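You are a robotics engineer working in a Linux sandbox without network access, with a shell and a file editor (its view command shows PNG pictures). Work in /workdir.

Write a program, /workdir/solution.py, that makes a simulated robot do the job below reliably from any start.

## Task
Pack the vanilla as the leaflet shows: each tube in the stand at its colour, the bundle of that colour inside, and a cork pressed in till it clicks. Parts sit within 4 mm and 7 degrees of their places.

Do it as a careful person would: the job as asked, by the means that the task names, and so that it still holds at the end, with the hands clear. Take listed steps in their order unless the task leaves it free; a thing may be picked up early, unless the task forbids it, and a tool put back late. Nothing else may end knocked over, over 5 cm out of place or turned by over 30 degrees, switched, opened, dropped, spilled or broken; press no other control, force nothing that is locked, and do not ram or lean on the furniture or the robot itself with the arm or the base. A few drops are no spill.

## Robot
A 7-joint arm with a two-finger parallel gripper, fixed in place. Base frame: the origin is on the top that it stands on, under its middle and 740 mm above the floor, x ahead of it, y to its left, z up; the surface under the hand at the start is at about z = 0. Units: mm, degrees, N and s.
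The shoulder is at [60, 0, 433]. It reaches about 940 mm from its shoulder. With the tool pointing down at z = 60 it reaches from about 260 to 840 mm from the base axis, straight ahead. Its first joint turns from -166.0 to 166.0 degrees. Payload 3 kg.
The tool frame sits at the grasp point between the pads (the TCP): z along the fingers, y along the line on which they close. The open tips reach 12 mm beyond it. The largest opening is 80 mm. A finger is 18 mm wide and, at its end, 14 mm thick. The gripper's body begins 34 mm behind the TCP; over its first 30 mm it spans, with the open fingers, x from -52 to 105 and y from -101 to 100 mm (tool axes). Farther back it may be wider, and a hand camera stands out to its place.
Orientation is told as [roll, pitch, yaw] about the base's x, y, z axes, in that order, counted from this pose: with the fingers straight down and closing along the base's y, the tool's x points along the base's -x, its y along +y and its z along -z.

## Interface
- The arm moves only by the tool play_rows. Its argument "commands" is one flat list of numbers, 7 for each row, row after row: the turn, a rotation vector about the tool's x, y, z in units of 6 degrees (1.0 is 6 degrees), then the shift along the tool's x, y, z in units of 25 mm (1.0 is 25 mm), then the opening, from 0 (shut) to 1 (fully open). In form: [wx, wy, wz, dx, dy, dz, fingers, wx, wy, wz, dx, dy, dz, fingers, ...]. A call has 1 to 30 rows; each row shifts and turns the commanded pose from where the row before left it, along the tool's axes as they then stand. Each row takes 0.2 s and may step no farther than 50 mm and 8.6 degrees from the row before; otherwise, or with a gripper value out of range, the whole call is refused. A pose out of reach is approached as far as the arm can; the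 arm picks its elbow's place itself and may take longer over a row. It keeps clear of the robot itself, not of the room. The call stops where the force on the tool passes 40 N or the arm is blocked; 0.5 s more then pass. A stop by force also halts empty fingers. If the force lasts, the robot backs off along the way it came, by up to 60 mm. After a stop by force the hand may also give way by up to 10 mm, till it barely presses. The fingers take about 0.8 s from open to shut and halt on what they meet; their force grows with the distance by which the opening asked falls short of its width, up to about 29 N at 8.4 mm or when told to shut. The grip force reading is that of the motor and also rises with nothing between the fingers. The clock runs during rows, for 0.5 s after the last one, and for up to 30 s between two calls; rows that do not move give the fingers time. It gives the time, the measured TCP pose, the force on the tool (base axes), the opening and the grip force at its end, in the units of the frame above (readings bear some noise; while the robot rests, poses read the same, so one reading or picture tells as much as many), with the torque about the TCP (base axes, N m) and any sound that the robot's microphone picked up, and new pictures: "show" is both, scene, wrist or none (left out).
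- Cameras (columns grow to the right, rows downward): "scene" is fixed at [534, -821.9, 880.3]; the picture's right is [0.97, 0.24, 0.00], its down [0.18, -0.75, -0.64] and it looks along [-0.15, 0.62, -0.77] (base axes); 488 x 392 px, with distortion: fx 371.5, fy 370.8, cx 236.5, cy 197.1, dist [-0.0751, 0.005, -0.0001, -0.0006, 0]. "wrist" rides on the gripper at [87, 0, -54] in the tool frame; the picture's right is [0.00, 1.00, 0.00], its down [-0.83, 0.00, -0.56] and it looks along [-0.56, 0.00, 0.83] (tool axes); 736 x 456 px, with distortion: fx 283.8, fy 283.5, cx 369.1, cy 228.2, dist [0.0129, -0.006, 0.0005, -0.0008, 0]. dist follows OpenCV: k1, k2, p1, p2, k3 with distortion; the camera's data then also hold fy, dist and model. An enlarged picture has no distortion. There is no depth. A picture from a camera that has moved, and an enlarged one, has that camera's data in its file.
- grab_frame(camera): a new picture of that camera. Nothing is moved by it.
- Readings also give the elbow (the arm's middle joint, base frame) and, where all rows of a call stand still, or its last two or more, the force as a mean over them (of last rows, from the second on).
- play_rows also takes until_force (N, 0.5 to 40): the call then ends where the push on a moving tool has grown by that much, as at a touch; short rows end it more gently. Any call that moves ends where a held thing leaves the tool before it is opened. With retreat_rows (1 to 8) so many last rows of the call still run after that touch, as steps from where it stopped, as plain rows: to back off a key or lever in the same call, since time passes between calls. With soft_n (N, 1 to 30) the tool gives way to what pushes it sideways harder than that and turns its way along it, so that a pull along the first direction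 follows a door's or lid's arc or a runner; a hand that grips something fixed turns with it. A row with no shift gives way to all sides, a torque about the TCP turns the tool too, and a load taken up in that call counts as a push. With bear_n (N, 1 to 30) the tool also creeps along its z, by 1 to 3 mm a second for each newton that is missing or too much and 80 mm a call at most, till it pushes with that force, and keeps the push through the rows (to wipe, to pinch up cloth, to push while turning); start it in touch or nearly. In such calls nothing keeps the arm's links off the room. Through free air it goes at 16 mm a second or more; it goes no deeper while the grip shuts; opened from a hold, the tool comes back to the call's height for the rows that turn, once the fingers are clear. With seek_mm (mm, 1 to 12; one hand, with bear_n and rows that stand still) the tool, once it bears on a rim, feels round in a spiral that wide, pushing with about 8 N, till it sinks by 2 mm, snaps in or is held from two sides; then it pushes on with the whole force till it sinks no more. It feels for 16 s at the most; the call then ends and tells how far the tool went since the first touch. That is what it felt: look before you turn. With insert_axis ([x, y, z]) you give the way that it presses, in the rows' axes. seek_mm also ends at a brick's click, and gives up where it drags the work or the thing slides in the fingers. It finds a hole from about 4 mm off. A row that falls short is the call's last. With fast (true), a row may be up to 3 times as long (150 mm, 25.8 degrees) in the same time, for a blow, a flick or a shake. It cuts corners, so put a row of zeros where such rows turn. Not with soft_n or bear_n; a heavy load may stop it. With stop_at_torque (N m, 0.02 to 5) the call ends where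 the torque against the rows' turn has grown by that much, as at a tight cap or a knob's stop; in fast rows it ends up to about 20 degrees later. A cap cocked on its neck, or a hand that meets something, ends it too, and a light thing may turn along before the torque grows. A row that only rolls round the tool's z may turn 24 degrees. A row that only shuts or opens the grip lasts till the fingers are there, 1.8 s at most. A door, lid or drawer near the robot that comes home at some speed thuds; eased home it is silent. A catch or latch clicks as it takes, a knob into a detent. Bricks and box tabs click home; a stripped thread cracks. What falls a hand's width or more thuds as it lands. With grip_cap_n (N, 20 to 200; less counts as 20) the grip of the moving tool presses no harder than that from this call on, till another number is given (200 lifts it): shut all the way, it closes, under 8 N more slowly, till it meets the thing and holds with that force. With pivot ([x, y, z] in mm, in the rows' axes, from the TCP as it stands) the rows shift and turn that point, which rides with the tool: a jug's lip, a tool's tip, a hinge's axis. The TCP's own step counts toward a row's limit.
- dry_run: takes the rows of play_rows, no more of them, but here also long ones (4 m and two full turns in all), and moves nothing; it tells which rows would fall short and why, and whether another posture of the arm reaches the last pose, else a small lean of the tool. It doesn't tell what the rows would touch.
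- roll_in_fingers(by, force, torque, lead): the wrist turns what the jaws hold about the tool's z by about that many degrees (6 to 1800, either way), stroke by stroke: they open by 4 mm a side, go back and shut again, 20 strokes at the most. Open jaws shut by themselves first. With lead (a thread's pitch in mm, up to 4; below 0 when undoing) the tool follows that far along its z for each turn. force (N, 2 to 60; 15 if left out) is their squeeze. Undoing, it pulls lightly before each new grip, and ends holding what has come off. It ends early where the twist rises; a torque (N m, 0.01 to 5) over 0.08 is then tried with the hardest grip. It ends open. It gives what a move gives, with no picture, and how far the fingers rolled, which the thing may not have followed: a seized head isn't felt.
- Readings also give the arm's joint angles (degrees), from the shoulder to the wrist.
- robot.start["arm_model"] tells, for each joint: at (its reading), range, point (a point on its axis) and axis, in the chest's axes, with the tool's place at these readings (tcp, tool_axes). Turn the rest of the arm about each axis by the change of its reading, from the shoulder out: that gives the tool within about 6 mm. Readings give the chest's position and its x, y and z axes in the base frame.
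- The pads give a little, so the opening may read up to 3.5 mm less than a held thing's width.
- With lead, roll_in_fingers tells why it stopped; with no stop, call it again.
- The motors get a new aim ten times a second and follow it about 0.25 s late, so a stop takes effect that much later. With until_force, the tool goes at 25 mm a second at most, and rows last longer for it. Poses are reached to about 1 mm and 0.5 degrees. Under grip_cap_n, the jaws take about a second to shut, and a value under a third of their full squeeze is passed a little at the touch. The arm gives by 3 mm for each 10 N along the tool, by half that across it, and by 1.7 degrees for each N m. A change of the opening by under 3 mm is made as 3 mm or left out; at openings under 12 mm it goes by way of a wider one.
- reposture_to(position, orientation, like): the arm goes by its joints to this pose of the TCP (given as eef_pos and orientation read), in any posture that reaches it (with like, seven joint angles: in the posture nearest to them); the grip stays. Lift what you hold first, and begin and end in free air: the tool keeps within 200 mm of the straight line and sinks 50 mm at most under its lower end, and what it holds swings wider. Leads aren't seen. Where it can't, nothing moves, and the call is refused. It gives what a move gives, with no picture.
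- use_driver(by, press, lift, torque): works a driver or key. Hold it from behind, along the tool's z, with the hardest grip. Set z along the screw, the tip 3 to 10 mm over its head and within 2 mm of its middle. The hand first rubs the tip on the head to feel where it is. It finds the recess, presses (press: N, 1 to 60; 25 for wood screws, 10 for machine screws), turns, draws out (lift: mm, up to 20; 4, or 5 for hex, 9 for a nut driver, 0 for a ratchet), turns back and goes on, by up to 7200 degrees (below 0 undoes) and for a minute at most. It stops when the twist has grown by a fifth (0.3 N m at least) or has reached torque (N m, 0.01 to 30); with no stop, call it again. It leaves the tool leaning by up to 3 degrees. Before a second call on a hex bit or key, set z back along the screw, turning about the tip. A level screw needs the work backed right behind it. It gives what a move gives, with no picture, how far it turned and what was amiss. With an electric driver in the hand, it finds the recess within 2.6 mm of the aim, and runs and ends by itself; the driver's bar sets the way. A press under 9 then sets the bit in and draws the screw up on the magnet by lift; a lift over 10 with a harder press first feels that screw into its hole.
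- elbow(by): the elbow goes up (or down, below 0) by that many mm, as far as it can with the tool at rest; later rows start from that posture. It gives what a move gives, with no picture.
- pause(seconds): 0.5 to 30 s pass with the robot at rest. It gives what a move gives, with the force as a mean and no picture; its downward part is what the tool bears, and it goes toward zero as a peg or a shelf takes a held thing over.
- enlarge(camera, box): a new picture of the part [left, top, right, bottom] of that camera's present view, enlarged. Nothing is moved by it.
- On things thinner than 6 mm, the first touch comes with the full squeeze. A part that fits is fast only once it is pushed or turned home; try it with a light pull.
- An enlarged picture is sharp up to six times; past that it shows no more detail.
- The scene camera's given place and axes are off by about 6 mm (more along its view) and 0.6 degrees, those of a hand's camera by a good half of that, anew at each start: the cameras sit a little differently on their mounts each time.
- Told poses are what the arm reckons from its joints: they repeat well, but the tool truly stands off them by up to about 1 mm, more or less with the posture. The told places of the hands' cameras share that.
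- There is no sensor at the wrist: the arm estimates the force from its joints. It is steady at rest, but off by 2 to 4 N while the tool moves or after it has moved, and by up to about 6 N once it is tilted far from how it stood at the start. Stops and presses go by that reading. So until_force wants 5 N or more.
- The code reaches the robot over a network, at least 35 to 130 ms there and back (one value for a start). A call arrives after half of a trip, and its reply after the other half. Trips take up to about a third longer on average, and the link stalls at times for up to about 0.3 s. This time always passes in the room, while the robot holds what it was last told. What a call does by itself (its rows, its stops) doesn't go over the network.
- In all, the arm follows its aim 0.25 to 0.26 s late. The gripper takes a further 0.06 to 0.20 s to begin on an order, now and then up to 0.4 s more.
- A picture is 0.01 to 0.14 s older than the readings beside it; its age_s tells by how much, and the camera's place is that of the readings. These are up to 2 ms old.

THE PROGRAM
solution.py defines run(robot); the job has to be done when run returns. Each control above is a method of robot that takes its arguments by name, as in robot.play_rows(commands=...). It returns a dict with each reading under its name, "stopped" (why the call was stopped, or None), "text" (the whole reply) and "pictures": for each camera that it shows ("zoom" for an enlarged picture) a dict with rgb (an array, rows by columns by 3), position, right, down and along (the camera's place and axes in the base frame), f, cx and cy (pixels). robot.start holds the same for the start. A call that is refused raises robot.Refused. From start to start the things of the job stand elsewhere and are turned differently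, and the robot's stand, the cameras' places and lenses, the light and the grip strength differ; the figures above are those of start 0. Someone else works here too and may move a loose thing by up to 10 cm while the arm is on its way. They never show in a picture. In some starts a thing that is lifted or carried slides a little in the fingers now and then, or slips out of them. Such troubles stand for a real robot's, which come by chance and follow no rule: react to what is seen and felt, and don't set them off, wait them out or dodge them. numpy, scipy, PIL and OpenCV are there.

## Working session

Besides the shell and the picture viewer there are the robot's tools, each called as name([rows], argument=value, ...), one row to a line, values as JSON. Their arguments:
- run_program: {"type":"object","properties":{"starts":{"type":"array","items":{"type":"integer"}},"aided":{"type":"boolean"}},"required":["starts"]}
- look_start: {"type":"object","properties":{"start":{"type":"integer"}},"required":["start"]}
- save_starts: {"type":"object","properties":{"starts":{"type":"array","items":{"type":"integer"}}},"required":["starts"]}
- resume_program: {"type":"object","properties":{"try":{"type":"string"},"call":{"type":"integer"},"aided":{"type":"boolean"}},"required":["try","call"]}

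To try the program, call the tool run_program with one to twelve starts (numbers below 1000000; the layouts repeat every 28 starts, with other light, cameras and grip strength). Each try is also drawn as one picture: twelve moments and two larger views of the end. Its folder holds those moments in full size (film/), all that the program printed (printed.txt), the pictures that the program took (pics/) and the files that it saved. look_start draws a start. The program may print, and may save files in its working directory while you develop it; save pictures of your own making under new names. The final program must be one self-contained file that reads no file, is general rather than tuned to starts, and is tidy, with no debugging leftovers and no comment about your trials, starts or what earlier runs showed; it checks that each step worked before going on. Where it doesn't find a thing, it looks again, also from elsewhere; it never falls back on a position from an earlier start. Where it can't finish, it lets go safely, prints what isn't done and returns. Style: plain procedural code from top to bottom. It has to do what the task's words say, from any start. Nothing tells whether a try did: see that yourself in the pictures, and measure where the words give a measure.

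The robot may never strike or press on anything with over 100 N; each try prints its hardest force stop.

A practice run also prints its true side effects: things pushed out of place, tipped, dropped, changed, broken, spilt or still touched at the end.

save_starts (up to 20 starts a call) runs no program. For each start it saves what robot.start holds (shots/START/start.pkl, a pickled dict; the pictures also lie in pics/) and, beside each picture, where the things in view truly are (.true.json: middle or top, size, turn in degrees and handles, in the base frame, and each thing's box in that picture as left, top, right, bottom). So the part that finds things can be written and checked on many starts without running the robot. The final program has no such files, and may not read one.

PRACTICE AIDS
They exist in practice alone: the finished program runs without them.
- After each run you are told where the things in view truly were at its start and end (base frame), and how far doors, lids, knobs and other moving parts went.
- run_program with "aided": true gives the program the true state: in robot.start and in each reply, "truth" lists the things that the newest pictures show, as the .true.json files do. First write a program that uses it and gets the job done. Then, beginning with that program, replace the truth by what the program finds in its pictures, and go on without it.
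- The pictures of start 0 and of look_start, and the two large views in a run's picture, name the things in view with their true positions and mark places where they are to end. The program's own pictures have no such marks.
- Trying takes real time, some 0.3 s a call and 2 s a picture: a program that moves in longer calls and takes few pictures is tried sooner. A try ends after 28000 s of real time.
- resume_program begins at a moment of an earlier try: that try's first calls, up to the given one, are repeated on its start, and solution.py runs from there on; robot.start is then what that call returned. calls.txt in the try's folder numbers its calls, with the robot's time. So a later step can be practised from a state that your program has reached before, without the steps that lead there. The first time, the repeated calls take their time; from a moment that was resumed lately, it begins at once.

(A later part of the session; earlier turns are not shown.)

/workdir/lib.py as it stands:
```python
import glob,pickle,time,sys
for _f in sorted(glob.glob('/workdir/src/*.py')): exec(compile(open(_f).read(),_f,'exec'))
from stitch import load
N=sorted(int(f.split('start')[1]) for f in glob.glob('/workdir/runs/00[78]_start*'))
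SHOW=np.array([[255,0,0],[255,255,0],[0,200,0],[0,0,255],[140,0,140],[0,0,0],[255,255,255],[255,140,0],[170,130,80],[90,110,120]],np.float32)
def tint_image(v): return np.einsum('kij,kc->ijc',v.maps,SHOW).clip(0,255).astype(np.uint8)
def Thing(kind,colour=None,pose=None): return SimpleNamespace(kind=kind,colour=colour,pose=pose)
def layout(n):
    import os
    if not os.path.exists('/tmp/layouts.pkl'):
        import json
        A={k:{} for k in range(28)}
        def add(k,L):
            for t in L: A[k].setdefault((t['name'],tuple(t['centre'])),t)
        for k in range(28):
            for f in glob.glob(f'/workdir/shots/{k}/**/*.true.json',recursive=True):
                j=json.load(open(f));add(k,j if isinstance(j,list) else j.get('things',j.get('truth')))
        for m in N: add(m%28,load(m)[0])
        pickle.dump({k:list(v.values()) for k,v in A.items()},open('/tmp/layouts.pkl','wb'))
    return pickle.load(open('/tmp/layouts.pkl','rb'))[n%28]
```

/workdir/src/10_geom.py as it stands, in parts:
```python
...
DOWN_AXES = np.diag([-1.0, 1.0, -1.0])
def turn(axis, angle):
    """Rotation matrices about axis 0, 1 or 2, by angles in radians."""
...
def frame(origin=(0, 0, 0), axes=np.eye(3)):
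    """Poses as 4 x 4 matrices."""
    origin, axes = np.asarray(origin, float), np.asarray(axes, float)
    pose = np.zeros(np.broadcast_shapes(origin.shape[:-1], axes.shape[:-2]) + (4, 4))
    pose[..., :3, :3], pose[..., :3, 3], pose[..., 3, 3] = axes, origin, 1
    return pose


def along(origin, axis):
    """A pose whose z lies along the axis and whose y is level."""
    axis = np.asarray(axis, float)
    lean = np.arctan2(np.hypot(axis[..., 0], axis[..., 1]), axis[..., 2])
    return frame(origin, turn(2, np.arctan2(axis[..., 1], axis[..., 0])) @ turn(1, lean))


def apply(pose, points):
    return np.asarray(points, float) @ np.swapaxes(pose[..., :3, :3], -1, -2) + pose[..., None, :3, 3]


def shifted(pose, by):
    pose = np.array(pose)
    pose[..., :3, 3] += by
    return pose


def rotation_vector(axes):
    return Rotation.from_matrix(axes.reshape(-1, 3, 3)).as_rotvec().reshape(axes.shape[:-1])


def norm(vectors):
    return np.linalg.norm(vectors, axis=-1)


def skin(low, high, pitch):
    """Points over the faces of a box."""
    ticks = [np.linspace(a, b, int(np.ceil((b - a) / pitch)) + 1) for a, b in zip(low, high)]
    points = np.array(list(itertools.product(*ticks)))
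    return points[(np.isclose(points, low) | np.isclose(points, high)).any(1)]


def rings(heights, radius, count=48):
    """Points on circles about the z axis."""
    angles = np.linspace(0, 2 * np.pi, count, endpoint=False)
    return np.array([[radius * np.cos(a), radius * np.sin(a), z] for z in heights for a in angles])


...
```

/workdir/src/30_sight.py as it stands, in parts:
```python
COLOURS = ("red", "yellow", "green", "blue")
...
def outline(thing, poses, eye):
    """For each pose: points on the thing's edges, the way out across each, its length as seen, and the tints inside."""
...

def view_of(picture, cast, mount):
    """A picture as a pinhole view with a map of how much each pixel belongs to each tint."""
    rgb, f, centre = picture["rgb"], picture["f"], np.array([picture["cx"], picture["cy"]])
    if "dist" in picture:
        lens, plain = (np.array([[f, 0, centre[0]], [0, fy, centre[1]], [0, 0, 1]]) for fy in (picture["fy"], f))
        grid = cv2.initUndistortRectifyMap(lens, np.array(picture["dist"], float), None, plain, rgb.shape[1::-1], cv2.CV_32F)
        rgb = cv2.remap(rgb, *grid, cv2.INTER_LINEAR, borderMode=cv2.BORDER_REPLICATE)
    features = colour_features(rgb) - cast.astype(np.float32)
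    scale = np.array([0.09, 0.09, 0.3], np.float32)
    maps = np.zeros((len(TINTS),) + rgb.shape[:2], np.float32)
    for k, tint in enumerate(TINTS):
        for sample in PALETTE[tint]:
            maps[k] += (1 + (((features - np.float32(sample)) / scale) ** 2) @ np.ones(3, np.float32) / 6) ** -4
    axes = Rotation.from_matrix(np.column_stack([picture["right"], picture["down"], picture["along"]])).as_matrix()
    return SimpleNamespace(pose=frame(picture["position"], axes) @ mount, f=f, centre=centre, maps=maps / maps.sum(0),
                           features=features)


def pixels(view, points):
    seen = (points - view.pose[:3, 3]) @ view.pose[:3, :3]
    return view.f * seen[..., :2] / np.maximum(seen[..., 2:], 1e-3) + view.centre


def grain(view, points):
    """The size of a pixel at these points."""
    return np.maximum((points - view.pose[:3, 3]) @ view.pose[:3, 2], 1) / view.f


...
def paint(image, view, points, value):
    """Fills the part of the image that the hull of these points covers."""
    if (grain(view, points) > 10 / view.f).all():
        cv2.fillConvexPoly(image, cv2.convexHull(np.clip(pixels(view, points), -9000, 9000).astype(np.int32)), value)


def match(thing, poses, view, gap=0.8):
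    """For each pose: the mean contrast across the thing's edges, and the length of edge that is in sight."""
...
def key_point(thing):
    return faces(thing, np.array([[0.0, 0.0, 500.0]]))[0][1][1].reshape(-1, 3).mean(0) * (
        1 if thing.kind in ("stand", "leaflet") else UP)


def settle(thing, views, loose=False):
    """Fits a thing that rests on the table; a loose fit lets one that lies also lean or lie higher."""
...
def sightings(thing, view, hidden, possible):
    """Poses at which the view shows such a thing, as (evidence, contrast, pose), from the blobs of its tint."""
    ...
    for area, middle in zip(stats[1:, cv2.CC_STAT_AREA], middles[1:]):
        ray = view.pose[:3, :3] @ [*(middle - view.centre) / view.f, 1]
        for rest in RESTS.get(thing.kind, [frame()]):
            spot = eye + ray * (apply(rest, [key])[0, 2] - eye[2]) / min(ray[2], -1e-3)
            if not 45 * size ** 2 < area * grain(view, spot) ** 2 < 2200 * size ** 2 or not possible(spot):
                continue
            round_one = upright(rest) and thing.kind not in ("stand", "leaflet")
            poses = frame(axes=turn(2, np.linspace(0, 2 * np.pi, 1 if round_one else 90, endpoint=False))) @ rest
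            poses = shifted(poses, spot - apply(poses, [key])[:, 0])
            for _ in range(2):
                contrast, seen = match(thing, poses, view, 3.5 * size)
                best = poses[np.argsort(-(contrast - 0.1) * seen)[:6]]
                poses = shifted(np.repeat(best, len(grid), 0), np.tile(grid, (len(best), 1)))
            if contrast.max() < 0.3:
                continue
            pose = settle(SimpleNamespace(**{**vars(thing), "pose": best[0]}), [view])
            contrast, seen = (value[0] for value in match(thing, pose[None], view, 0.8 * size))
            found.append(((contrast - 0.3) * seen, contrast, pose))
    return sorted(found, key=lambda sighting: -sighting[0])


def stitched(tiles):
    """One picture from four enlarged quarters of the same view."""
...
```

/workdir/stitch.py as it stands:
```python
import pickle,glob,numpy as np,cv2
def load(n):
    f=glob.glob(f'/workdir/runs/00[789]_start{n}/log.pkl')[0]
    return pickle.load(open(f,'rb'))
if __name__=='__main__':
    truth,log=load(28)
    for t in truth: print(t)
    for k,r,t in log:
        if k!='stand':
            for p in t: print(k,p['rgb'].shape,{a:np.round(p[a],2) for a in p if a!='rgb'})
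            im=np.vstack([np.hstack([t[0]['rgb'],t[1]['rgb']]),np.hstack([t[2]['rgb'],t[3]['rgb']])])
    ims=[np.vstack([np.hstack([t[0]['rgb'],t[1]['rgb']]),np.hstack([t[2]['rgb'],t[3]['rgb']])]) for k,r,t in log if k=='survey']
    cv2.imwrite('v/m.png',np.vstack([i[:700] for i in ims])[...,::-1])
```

View /workdir/v/m.png

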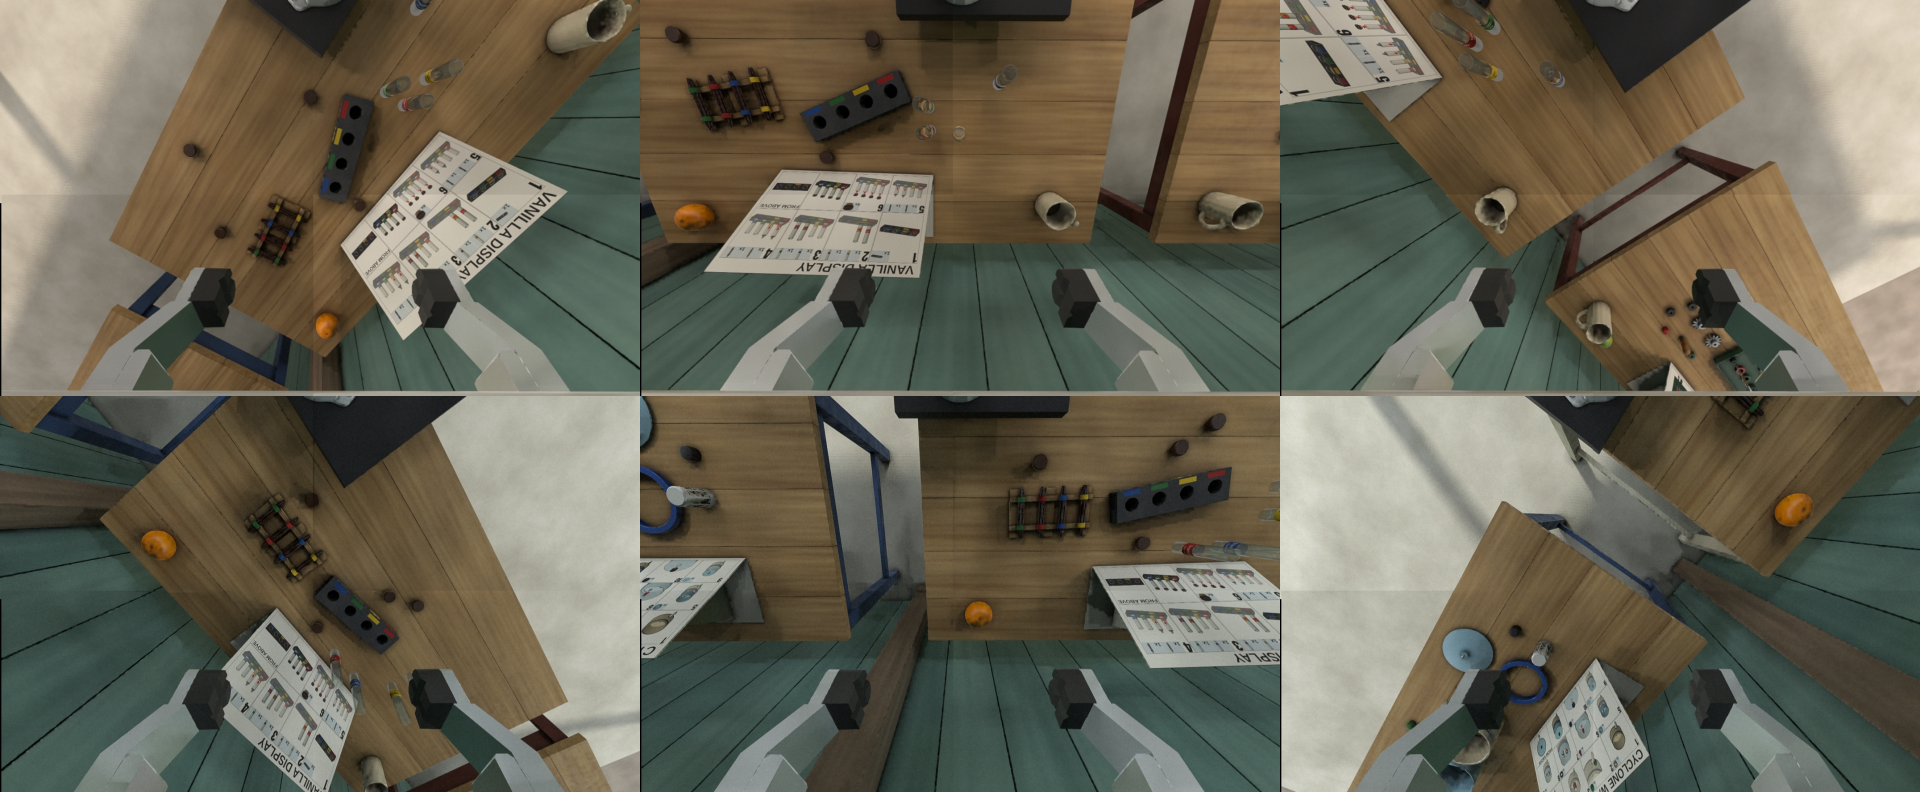

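```bash
cd /workdir && python3 - <<'EOF'
s=open('src/30_sight.py').read()
s=s.replace('''def view_of(picture, cast, mount):
    """A picture as a pinhole view with a map of how much each pixel belongs to each tint."""
''','''def view_of(picture, cast, mount, tool, opening):
    """A picture as a pinhole view with a map of how much each pixel belongs to each tint; NaN on the fingers."""
''')
s=s.replace('''    return SimpleNamespace(pose=frame(picture["position"], axes) @ mount, f=f, centre=centre, maps=maps / maps.sum(0),
                           features=features)
''','''    view = SimpleNamespace(pose=frame(picture["position"], axes) @ mount, f=f, centre=centre, features=features)
    total = maps.sum(0)
    for side in (1, -1):
        for low, high in (([-11, 0, -10], [12, 17, 15]), ([-12, 8, -34], [13, 30, -4])):
            paint(total, view, apply(tool, (skin(low, high, 99) + [0, opening / 2, 0]) * [1, side, 1]), np.nan)
    view.maps = maps / total
    return view
''')
s=s.replace('''            poses = shifted(poses, spot - apply(poses, [key])[:, 0])
            for _ in range(2):
                contrast, seen = match(thing, poses, view, 3.5 * size)
                best = poses[np.argsort(-(contrast - 0.1) * seen)[:6]]
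                poses = shifted(np.repeat(best, len(grid), 0), np.tile(grid, (len(best), 1)))
            if contrast.max() < 0.3:
                continue
            pose = settle(SimpleNamespace(**{**vars(thing), "pose": best[0]}), [view])
''','''            poses = shifted(poses, spot - apply(poses, [key])[:, 0])
            if len(poses) > 1 and thing.kind != "leaflet":
                contrast, seen = match(thing, poses, view, 3.5)
                poses = poses[np.argsort(-(contrast - 0.1) * seen)[:12]]
            for spread, keep in ((1, 8), (0.35, 1)):
                poses = shifted(np.repeat(poses, len(grid), 0), np.tile(spread * grid, (len(poses), 1)))
                contrast, seen = match(thing, poses, view, (1 + 2.5 * spread) * size)
                poses = poses[np.argsort(-(contrast - 0.1) * seen)[:keep]]
            if contrast.max() < 0.3:
                continue
            pose = settle(SimpleNamespace(**{**vars(thing), "pose": poses[0]}), [view])
''')
open('src/30_sight.py','w').write(s)
EOF
cat >> lib.py <<'EOF'
def tool_of(r): return frame(r['eef_pos'],Rotation.from_euler('xyz',r['orientation'],degrees=True).as_matrix()@DOWN_AXES)
EOF
cat > t.py <<'EOF'
from lib import *
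def one(n):
    log=load(n)[1];truth=layout(n);out=f'{n} '
    cast,mount,res=pickle.load(open(f'/tmp/cal{n}.pkl','rb'))
    V=[view_of(stitched(t),cast,mount,tool_of(r),80) for k,r,t in log if k=='survey']
    stand=Thing('stand',None,res['stand']);t0=time.time()
    s=sorted([x for v in V for x in sightings(Thing('leaflet'),v,[],lambda p:norm(p[:2]-stand.pose[:2,3])<700)],key=lambda x:-x[0])
    L=s[0][2];out+=f'leaf {s[0][0]:.0f} '
    for t in truth:
        if 'leaflet' in t['name']: out+=f"{norm(apply(L,[[0,96.5,0]])[0,:2]-t['centre'][:2]):.0f}";break
    inv=np.linalg.inv(L)
    def ok(p):
        x,y,z=apply(inv,[p])[0];return norm(p[:2])<1150 and y<260 and not(abs(x)<215 and y>z*.5-10)
    loc=[]
    for kind,name in (('bundle','tied'),('tube','label')):
        out+=f' |{kind[0]}'
        for col in COLOURS:
            t=[t for t in truth if name in t['name'] and col in t['name']][0]
            s=sorted([x for v in V for x in sightings(Thing(kind,col),v,[stand],ok)],key=lambda x:-x[0])
            e=[norm(apply(x[2],[[0,0,75*(kind=='tube')]])[0]-t['centre']) for x in s];bad=[x[0] for x,d in zip(s,e) if d>25]
            out+=(f" {s[0][0]:.0f}/{s[0][1]*100:.0f}/{e[0]:.0f}"+(f"({bad[0]:.0f})" if bad and bad[0]>0 else '')) if s else ' NONE'
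            loc.append(apply(inv,[t['centre']])[0])
    s=sorted([x for v in V for x in sightings(Thing('cork'),v,[stand],ok)],key=lambda x:-x[0]);got=[]
    C=np.array([t['centre'] for t in truth if 'cork' in t['name']]);out+=' |c'
    for x in s:
        p=apply(x[2],[[0,0,13.5]])[0]
        if all(norm(p-g)>25 for g in got) and len(got)<5: got.append(p);out+=f" {x[0]:.0f}/{x[1]*100:.0f}/{norm(C-p).min():.0f}"+('' if x[2][2,2]>.9 else 'X')
    for kind in('mug','orange'):
        s=sorted([x for v in V for x in sightings(Thing(kind),v,[],lambda p:ok(p) and abs(apply(inv,[p])[0,0])<750)],key=lambda x:-x[0])
        out+=f' |{kind[0]} '+(f"{s[0][0]:.0f}/{s[0][1]*100:.0f} {apply(inv,[s[0][2][:3,3]])[0,:2].round().astype(int)}" if s else 'NONE')
    loc=np.vstack([loc,apply(inv,C)])
    return out+f' x{loc[:,0].min():.0f}..{loc[:,0].max():.0f} y{loc[:,1].min():.0f}..{loc[:,1].max():.0f} {time.time()-t0:.0f}s'
from multiprocessing import Pool
with Pool(2) as p:
    for o in p.imap(one,N): print(o)
EOF
export OMP_NUM_THREADS=1 OPENBLAS_NUM_THREADS=1; time python3 t.py 2>&1 | tail -24
```

```text
28 leaf 373 5 |b 74/75/22(42) 53/62/20(17) 72/74/18(30) 77/77/21(27) |t 47/69/2(6) -0/30/2 24/48/1 15/40/1 |c 43/70/8X 40/67/1 40/66/9X 35/63/8X 17/42/157X |m 126/71 [-498   93] |o 29/44 [498 111] x-350..473 y-432..-39 11s
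29 leaf 458 1 |b 58/65/15(24) 55/63/14(12) 71/73/15(30) 70/72/17(18) |t 30/50/1 20/46/2 NONE -4/28/0 |c 42/68/6X 37/65/8X 37/65/7X 35/61/8X 21/89/774X |m 102/63 [-577   59] |o 30/45 [417 143] x-446..362 y-355..-35 12s
30 leaf 435  |b 67/71/13 43/56/14(21) 70/73/13(8) 53/62/14(5) |t 26/46/6 5/81/84(5) 40/62/5 11/39/5(0) |c 34/62/5X 33/60/3 33/61/6X 32/60/3X 28/55/733 |m 3/31 [-253  -79] |o 38/48 [470 112] x-274..438 y-344..-71 19s
31 leaf 498 0 |b 53/62/16(26) 36/51/15(14) 66/70/17(27) 71/73/16(25) |t 25/56/2 NONE 12/38/2 NONE |c 39/67/9X 36/63/6X 34/62/6X 34/61/1 11/38/96X |m 112/63 [-465   84] |o 37/50 [531  99] x-276..484 y-427..-116 16s
32 leaf 519  |b 48/59/16(26) 34/51/15(17) 54/62/15(28) 67/70/16(24) |t NONE 6/34/1 NONE 0/31/571(0) |c 37/64/5X 35/67/103X 30/57/8X 29/57/9X 26/54/7X |m NONE |o 42/50 [508 120] x-285..472 y-251..34 15s
33 leaf 420 1 |b 66/70/16(33) 51/61/16(20) 69/72/15(29) 67/71/14(15) |t 16/50/3 6/35/1 45/56/2 NONE |c 38/65/8X 36/63/7X 35/63/7X 32/60/7X 8/44/352 |m 107/64 [-494  122] |o 36/48 [506 126] x-277..479 y-366..16 17s
34 leaf 563 3 |b 53/62/15(27) 35/51/15(23) 51/60/16(36) 64/68/15(23) |t NONE 45/60/1 2/32/3 38/55/3(8) |c 41/68/6X 35/62/3 35/62/6X 34/65/177X 34/61/5X |m 105/61 [-562  141] |o 49/66 [437  82] x-271..314 y-470..65 12s
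35 leaf 443 2 |b 43/63/18(35) 40/54/16(15) 67/70/16(35) 70/73/17(20) |t NONE 6/34/2 NONE NONE |c 43/70/2 39/66/7X 38/65/6X 33/60/4X 16/41/248X |m 97/59 [-445  144] |o 36/48 [552 165] x-291..485 y-357..62 13s
36 leaf 498 1 |b 56/64/15(30) 44/57/14 67/71/16(30) 69/72/14(14) |t NONE 25/47/6 22/46/7 NONE |c 37/64/5X 29/57/10X 25/53/9X 24/52/3 14/45/91X |m 125/69 [-548   76] |o 27/43 [451 133] x-373..389 y-496..-39 13s
37 leaf 429 0 |b 62/67/18(30) 29/48/14(13) 71/73/19(28) 71/73/18(29) |t 16/41/2 NONE 9/37/1 8/35/2 |c 47/72/1 39/66/7X 38/65/8X 33/60/8X 9/38/155 |m 119/68 [-484  105] |o 27/43 [513 147] x-375..432 y-373..31 11s
38 leaf 467 4 |b 63/68/15(24) 31/49/24(4) 65/70/15(26) 76/76/15(26) |t 38/57/4 15/40/3 -7/23/64 NONE |c 39/67/3X 38/65/5X 32/60/3X 31/59/6X 10/41/198X |m 108/64 [-562  103] |o 35/47 [436 148] x-379..473 y-321..-61 18s
39 leaf 482 5 |b 63/68/14(21) 39/54/14(13) 55/63/13(26) 65/69/14(21) |t 22/43/2 32/60/2 18/53/81(18) 20/42/4 |c 34/62/9X 33/60/8X 29/56/3 28/56/7X 6/35/798 |m -9/26 [-201  -67] |o 41/49 [491 115] x-238..391 y-418..-60 20s
41 leaf 479 2 |b 59/66/14(13) 45/57/13(21) 66/70/15(32) 71/73/14(36) |t 27/47/2 NONE NONE NONE |c 39/66/5X 38/64/4 34/62/7X 33/61/6X 28/59/162X |m 107/62 [-519   94] |o 62/79 [481 145] x-344..460 y-374..-22 16s
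42 leaf 418 1 |b 67/70/19(34) 44/56/18(19) 24/67/27(24) 68/71/19(22) |t 9/44/2(1) NONE NONE -4/27/1 |c 34/62/8X 29/57/6X 27/55/8X 20/48/8X 15/58/777 |m 117/69 [-501   72] |o 29/61 [489 131] x-276..407 y-388..-54 15s
43 leaf 423 1 |b 67/71/13 51/61/14(4) 71/73/14 66/70/13(10) |t 42/57/5 48/67/3 45/59/4 5/33/2 |c 43/69/2 35/62/8X 32/60/5X 30/58/4X 22/50/722 |m NONE |o 54/55 [416 180] x-351..414 y-312..-42 14s
44 leaf 462 7 |b 63/68/17(29) 43/56/22(17) 69/72/15(31) 66/70/14(13) |t NONE NONE NONE NONE |c 35/66/5X 33/61/7X 30/58/6X 23/52/9X 16/61/618X |m 117/66 [-506  123] |o 30/45 [493 135] x-378..481 y-341..-45 10s
46 leaf 529 2 |b 53/62/13 55/63/14 70/72/14 54/63/13(9) |t 36/53/4 60/70/9(6) 42/57/4 46/58/7 |c 46/72/1 40/68/8X 31/58/9X 25/52/2 15/63/706X |m 113/63 [-550  100] |o 37/47 [456 107] x-356..445 y-363..-49 21s
47 leaf 543  |b 60/66/15(22) 47/59/15(10) 63/68/14(30) 59/66/15(18) |t 40/54/4 35/66/6(1) NONE NONE |c 45/72/2 35/62/5X 35/63/7X 30/58/2 15/43/226 |m 4/32 [-252  -61] |o 30/44 [498 115] x-335..361 y-504..-35 21s
50 leaf 510 5 |b 61/67/14 57/64/14(1) 63/68/14 57/65/14(9) |t 36/52/4 40/58/2(1) 38/55/5 15/43/4(6) |c 45/72/1 36/64/5X 35/62/11X 29/57/5X 23/51/265X |m 96/57 [-489  108] |o 29/44 [508 176] x-266..500 y-344..-73 22s
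51 leaf 471 2 |b 62/67/16(27) 44/56/14(8) 74/75/15(27) 72/74/14(20) |t 33/60/1 21/45/1 NONE NONE |c 39/66/6X 38/65/5X 35/61/6X 25/53/7X 14/53/987X |m 123/68 [-459  169] |o 35/47 [538 146] x-231..507 y-345..-2 15s
52 leaf 355 1 |b 49/60/14(4) 56/64/14 52/61/15 59/66/13 |t 47/61/4 43/56/5(1) 8/35/5 20/49/4 |c 54/80/3 38/65/8X 35/63/6X 32/60/4X 12/41/291X |m 9/35 [-533 -496] |o 28/43 [592 100] x-157..485 y-409..-37 18s
53 leaf 282 1 |b 62/68/14 49/60/14(10) 72/74/13(40) 63/68/13(1) |t 29/48/3 40/54/3(3) NONE 9/35/2 |c 47/74/1 39/66/8X 37/63/8X 36/63/7X 29/55/835 |m 10/36 [-307 -129] |o 37/47 [532 117] x-231..417 y-331..-44 17s
real	3m34.619s
user	6m43.014s
sys	0m6.161s
```

```bash
cd /workdir && cat >> lib.py <<'EOF'
def crop(im,v,P,mm,px=160):
    u=pixels(v,np.array(P,float));s=px/(mm/grain(v,np.array(P,float)))
    return cv2.warpAffine(im,np.array([[s,0,px/2-u[0]*s],[0,s,px/2-u[1]*s]]),(px,px),flags=cv2.INTER_CUBIC),u,s
def rgb_of(v):
    logs=v.features@np.linalg.inv(np.array([[1,0,1/3],[-1,-1,1/3],[0,1,1/3]]));return (np.exp(logs)*1.25-6).clip(0,255).astype(np.uint8)
def overlay(im,v,thing,mm=120,px=200,P=None):
    P=apply(thing.pose,[key_point(thing)])[0] if P is None else P
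    c,u,s=crop(im,v,P,mm,px);pts,out,L,t=outline(thing,thing.pose[None],v.pose[:3,3])
    for p,l in zip((pixels(v,pts[0])-u)*s+px/2,L[0]):
        if l>.02: cv2.circle(c,tuple(int(a) for a in (p*8).clip(-9999,9999)),8,(0,255,255),-1,cv2.LINE_AA,3)
    return c
def sheet(ims,cols,f='/workdir/v/m.png'):
    ims=list(ims)+[0*ims[0]]*(-len(ims)%cols)
    cv2.imwrite(f,np.vstack([np.hstack(ims[i:i+cols]) for i in range(0,len(ims),cols)])[...,::-1])
def inview(v,P):
    u=pixels(v,np.array(P,float));return 0<u[0]<v.maps.shape[2] and 0<u[1]<v.maps.shape[1]
EOF
cat > t.py <<'EOF'
from lib import *
ims=[]
for n in (44,35,41):
    log=load(n)[1];truth=layout(n)
    cast,mount,res=pickle.load(open(f'/tmp/cal{n}.pkl','rb'))
    V=[view_of(stitched(t),cast,mount if k=='survey' else np.eye(4),tool_of(r),80) for k,r,t in log if k in('survey','scene')]
    R=[rgb_of(v) for v in V];Ti=[tint_image(v) for v in V];A=[];B=[]
    for col in COLOURS:
        t=[t for t in truth if 'label' in t['name'] and col in t['name']][0];P=np.array([*t['centre'][:2],48])
        o=sorted([k for k in range(3) if inview(V[k],P)],key=lambda k:-norm((V[k].pose[:3,3]-P)[:2]))[:2]
        for k in (o*2)[:2]+[3]:
            A.append(overlay(R[k],V[k],Thing('tube',col,frame([*P[:2],0])),110,160));B.append(crop(Ti[k],V[k],P,110)[0])
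    ims+=A+B
sheet(ims,12)
EOF
python3 t.py 2>&1 | grep -v -i warn
```

```text
  def tint_image(v): return np.einsum('kij,kc->ijc',v.maps,SHOW).clip(0,255).astype(np.uint8)
```

View /workdir/v/m.png

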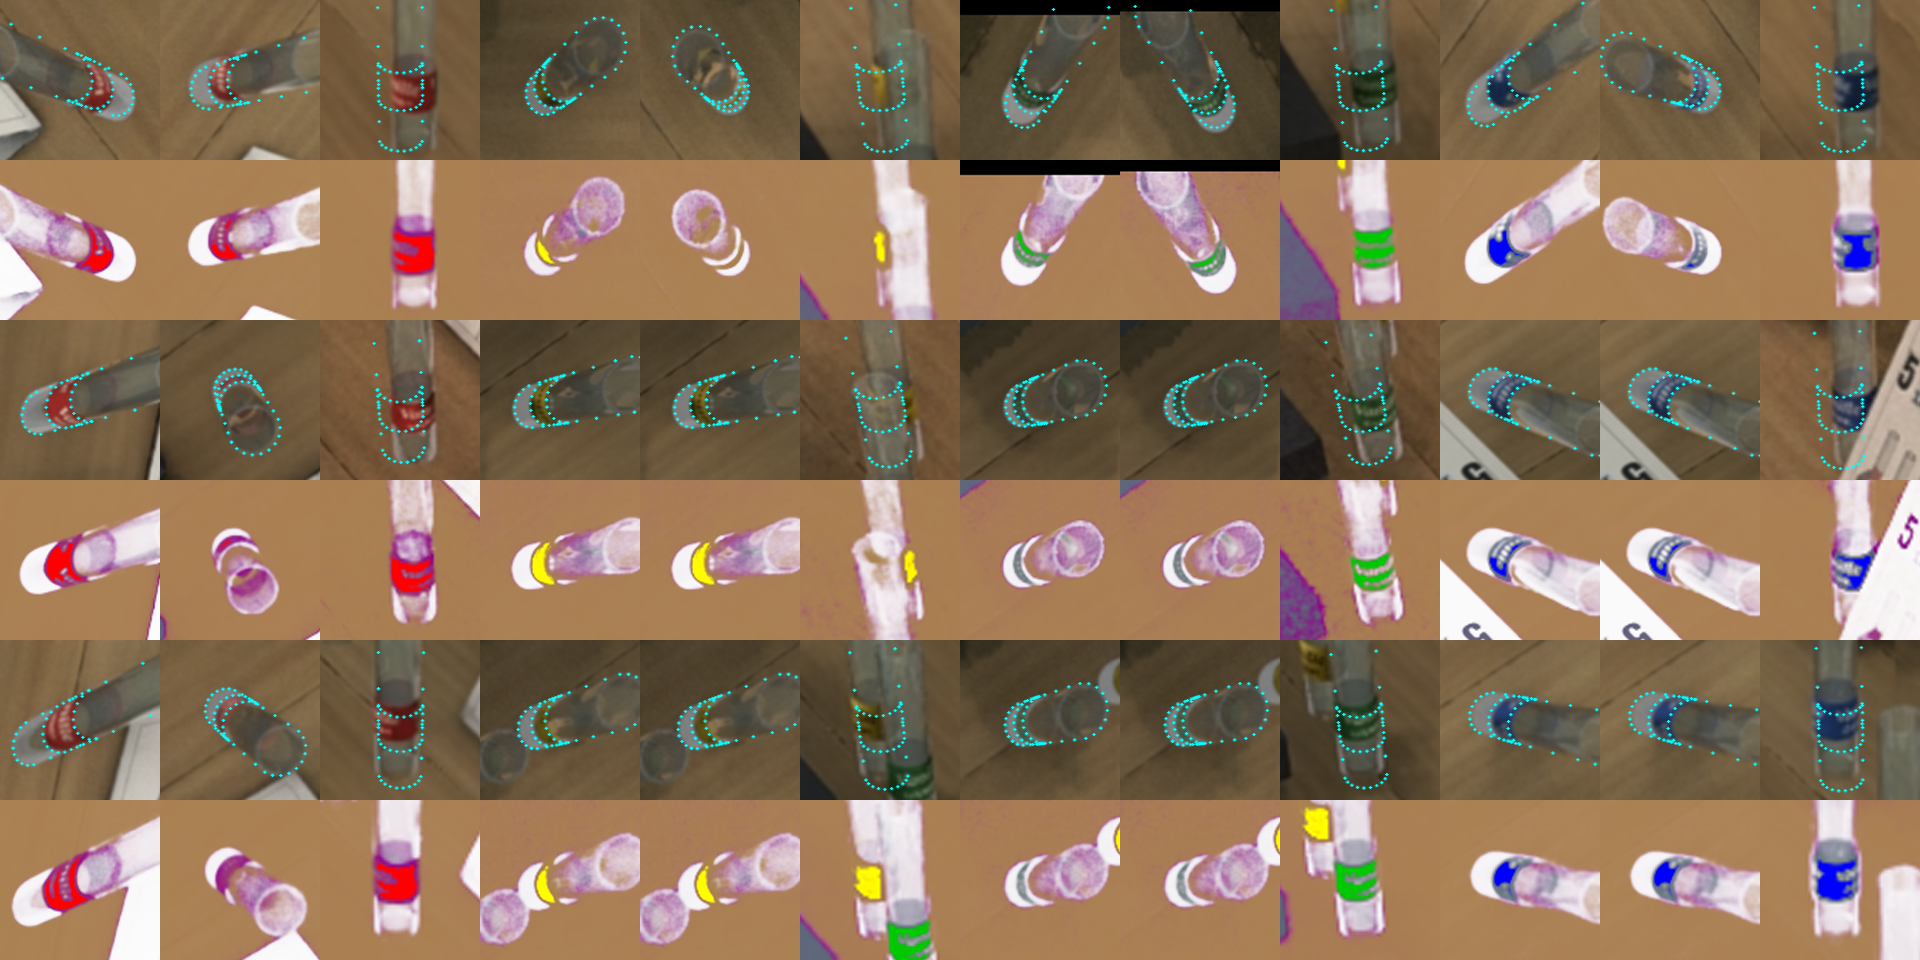

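```bash
cd /workdir && cat > t.py <<'EOF'
from lib import *
truth,log=pickle.load(open('runs/006_start0/log.pkl','rb'))
cast=np.array([-0.074,0.072,0.03])
V=[view_of(c,cast,np.eye(4),tool_of(r),80) for n,r,c in log];print([n for n,r,c in log])
st=Thing('stand',None,frame([458,-100,0],turn(2,np.radians(84))))
pose,mount=fit(st,V[:5],st.pose,[20,20,0,0,0,.3],8,np.array([3,3,3,.007,.007,.007]));print(pose[:3,3],mount[:3,3],np.degrees(rotation_vector(mount[:3,:3])))
pickle.dump((cast,mount,pose),open('/tmp/cal0.pkl','wb'))
for v in V: v.pose=v.pose@mount
ims=[]
a=np.radians(47)
for ks,th,mm in (((5,6),Thing('tube','green',frame([303,87,0])),90),((7,8,9,10),Thing('bundle','yellow',along([596,-245,22],[np.cos(a),np.sin(a),0])),140),((11,12),Thing('cork',None,frame([483,-361,0])),70)):
    p0=th.pose;th.pose=settle(th,[V[k] for k in ks],True);print(th.kind,(th.pose-p0)[:3,3].round(1),th.pose[:3,2].round(3))
    for k in ks:
        P=apply(th.pose,[[0,0,{'tube':35,'bundle':0,'cork':15}[th.kind]]])[0]
        ims+=[overlay(rgb_of(V[k]),V[k],th,mm,480,P),overlay(tint_image(V[k]),V[k],th,mm,480,P)]
sheet(ims[:8]+ims[12:],4)
EOF
python3 t.py 2>&1 | grep -v -i -e warn -e einsum
```

```text
['stand', 'stand', 'stand', 'stand', 'stand', 'tube', 'tube', 'bundle', 'bundle', 'bundle', 'bundle', 'cork', 'cork', 'scene']
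[ 457.59180853 -100.04263295    0.        ] [0.88196497 0.46144802 1.5475372 ] [-0.34919494  0.10494413  0.03951397]
tube [0.3 0.7 0. ] [0. 0. 1.]
bundle [-1.1 -0.4  0.3] [ 0.679  0.734 -0.006]
cork [-2.1  0.3  0. ] [0. 0. 1.]
```

View /workdir/v/m.png

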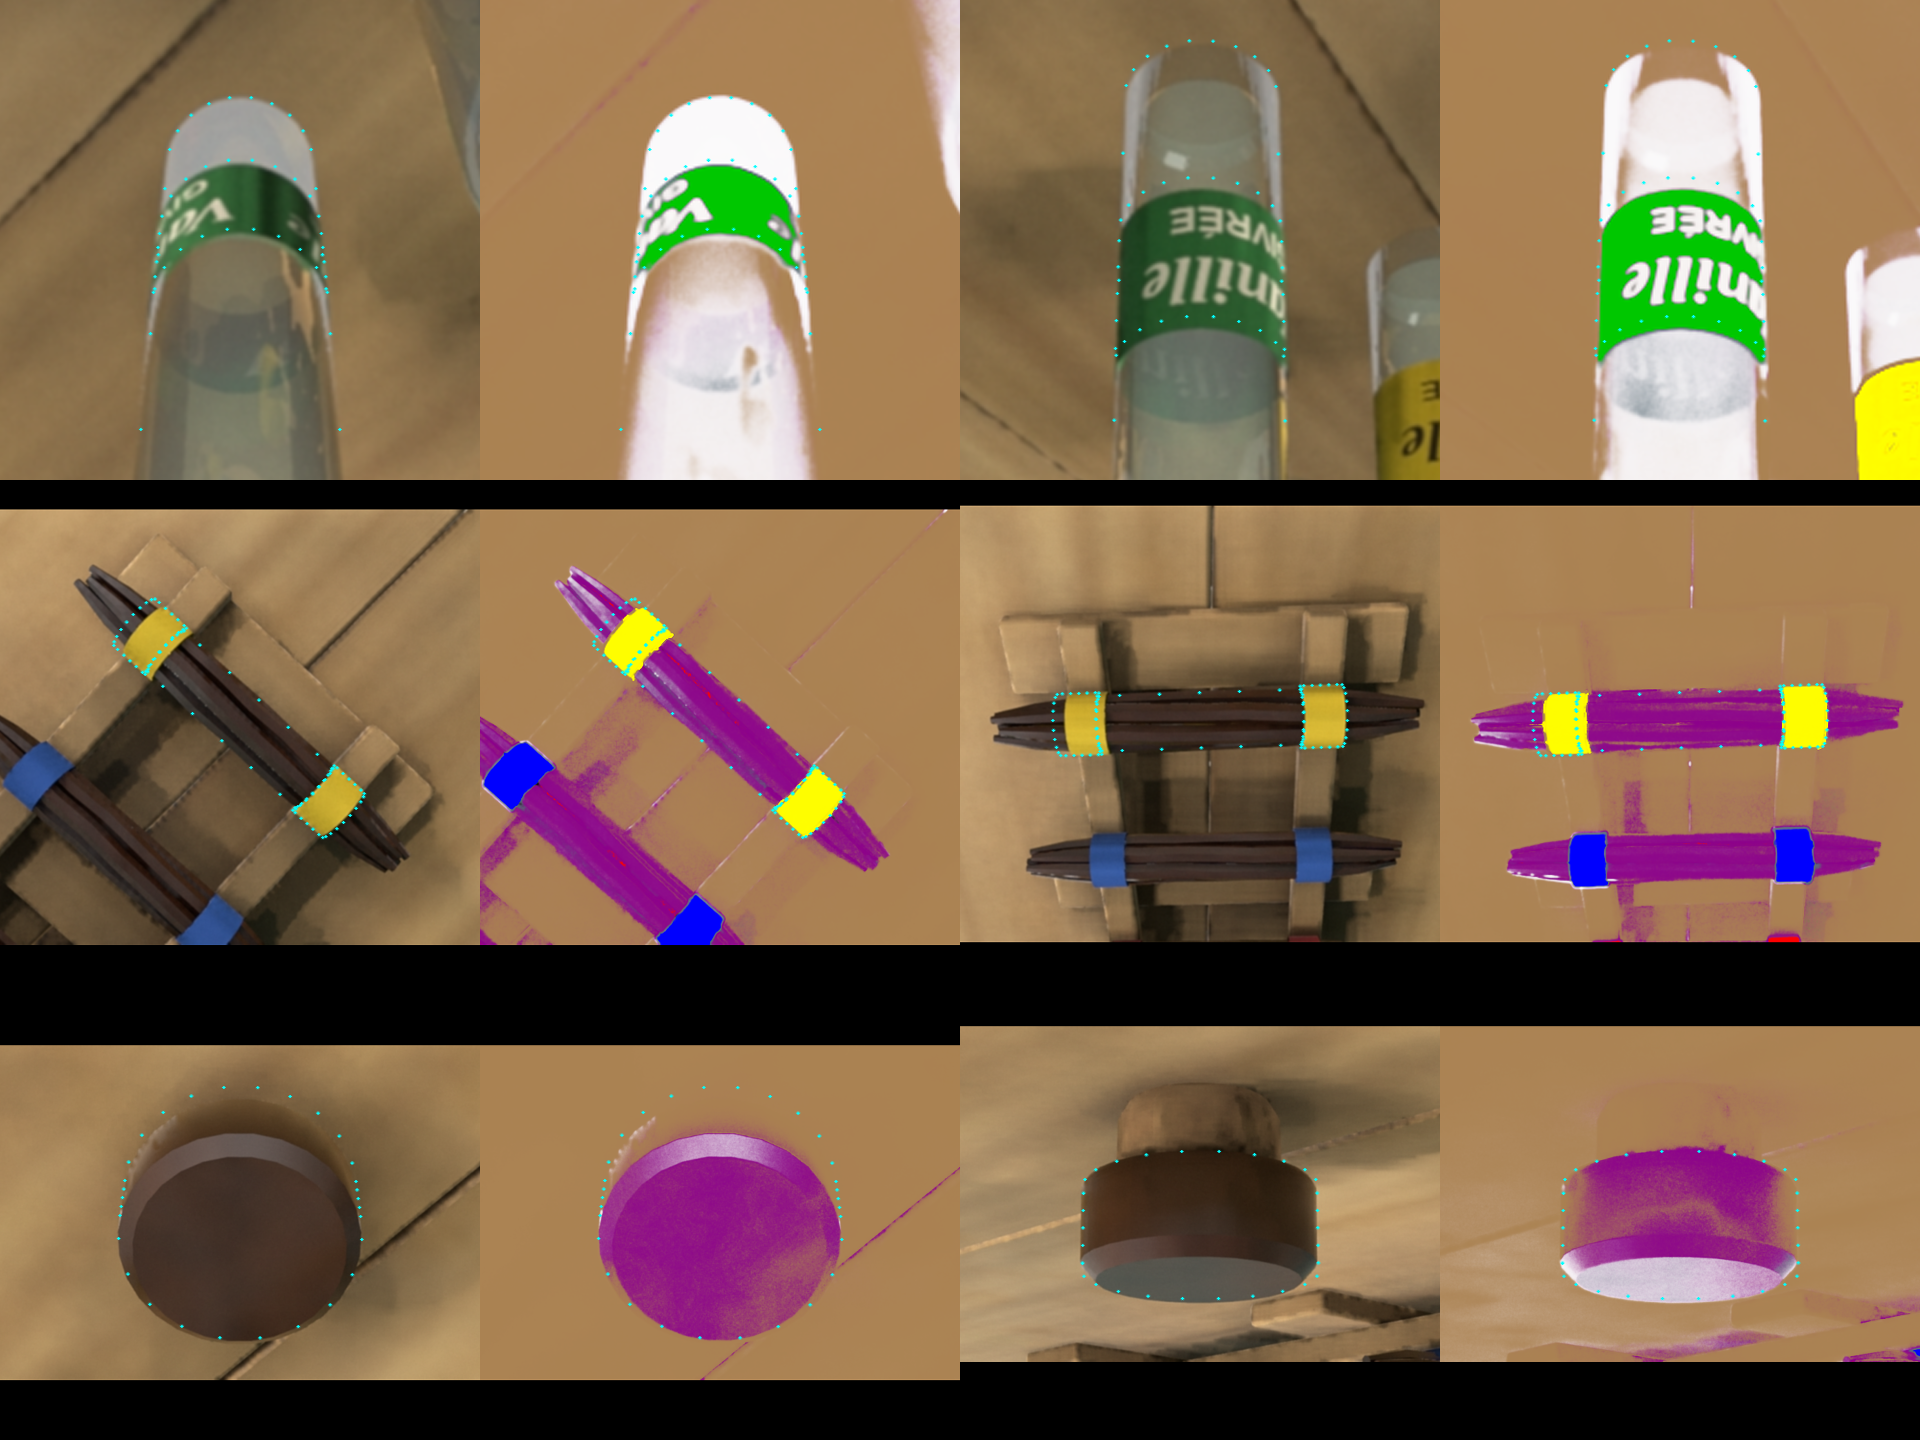

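```bash
cd /workdir && cat > t.py <<'EOF'
from lib import *
from scipy.cluster.vq import kmeans2
S={}
def add(k,v,P):
    u=pixels(v,np.array(P)).round().astype(int);H,W=v.features.shape[:2];ok=(u[:,0]>=0)&(u[:,0]<W)&(u[:,1]>=0)&(u[:,1]<H)
    u=u[ok];u=u[np.isfinite(v.maps[0,u[:,1],u[:,0]])]
    S.setdefault(k,[]).extend(v.features[u[:,1],u[:,0]])
def arc(c,v,r,z,h=.9):
    b=np.arctan2(*(v.pose[:2,3]-c[:2])[::-1])+np.linspace(-h,h,9);return np.stack([c[0]+r*np.cos(b),c[1]+r*np.sin(b),z+0*b],1)
def do(v,truth):
    for t in truth:
        c=np.array([*t['centre'][:2],0.]);d=v.pose[:3,3]-c;sl=np.degrees(np.arctan2(norm(d[:2]),d[2]))
        if not inview(v,c+[0,0,20]): continue
        if 'cork' in t['name']:
            if sl<60: add('lid',v,rings([27],8,12)+c);add('wood',v,rings([0],55,12)+c)
            if sl>30 and grain(v,c)<.9: add('side',v,arc(c,v,17,19))
            if sl>55 and grain(v,c)<.9: add('stem',v,arc(c,v,12,4,.6))
for n in N:
    cast,mount,res=pickle.load(open(f'/tmp/cal{n}.pkl','rb'))
    for k,r,c in load(n)[1]:
        if k=='stand': do(view_of(c,cast,mount,tool_of(r),80),layout(n))
        if k=='survey' and n%2: do(view_of(stitched(c),cast,mount,tool_of(r),80),layout(n))
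cast,mount,_=pickle.load(open('/tmp/cal0.pkl','rb'))
for n,r,c in pickle.load(open('runs/006_start0/log.pkl','rb'))[1][:13]: do(view_of(c,cast,mount,tool_of(r),80),layout(0))
for k,a in S.items():
    a=np.array(a,float);sc=np.array([.09,.09,.3]);c,l=kmeans2(a/sc,4 if len(a)>100 else 2,seed=1,minit='++');print(k,len(a),[(np.round(x*sc,2).tolist(),int((l==i).sum())) for i,x in enumerate(c)])
EOF
time python3 t.py 2>&1 | grep -v -i -e warn -e einsum
```

```text
lid 2301 [([0.21, -0.1, 3.74], 807), ([0.3, -0.23, 3.51], 403), ([0.11, -0.03, 4.04], 380), ([0.26, -0.15, 3.61], 711)]
wood 2189 [([0.19, -0.33, 4.47], 1076), ([0.2, -0.36, 4.31], 904), ([0.2, -0.36, 3.82], 121), ([0.01, -0.04, 4.36], 88)]
side 577 [([0.4, -0.51, 3.04], 250), ([0.28, -0.46, 3.33], 145), ([0.31, -0.41, 2.75], 111), ([0.28, -0.28, 3.47], 71)]
stem 18 [([0.24, -0.41, 3.64], 10), ([0.26, -0.37, 4.21], 8)]
real	1m10.069s
user	1m4.750s
sys	0m4.304s
```

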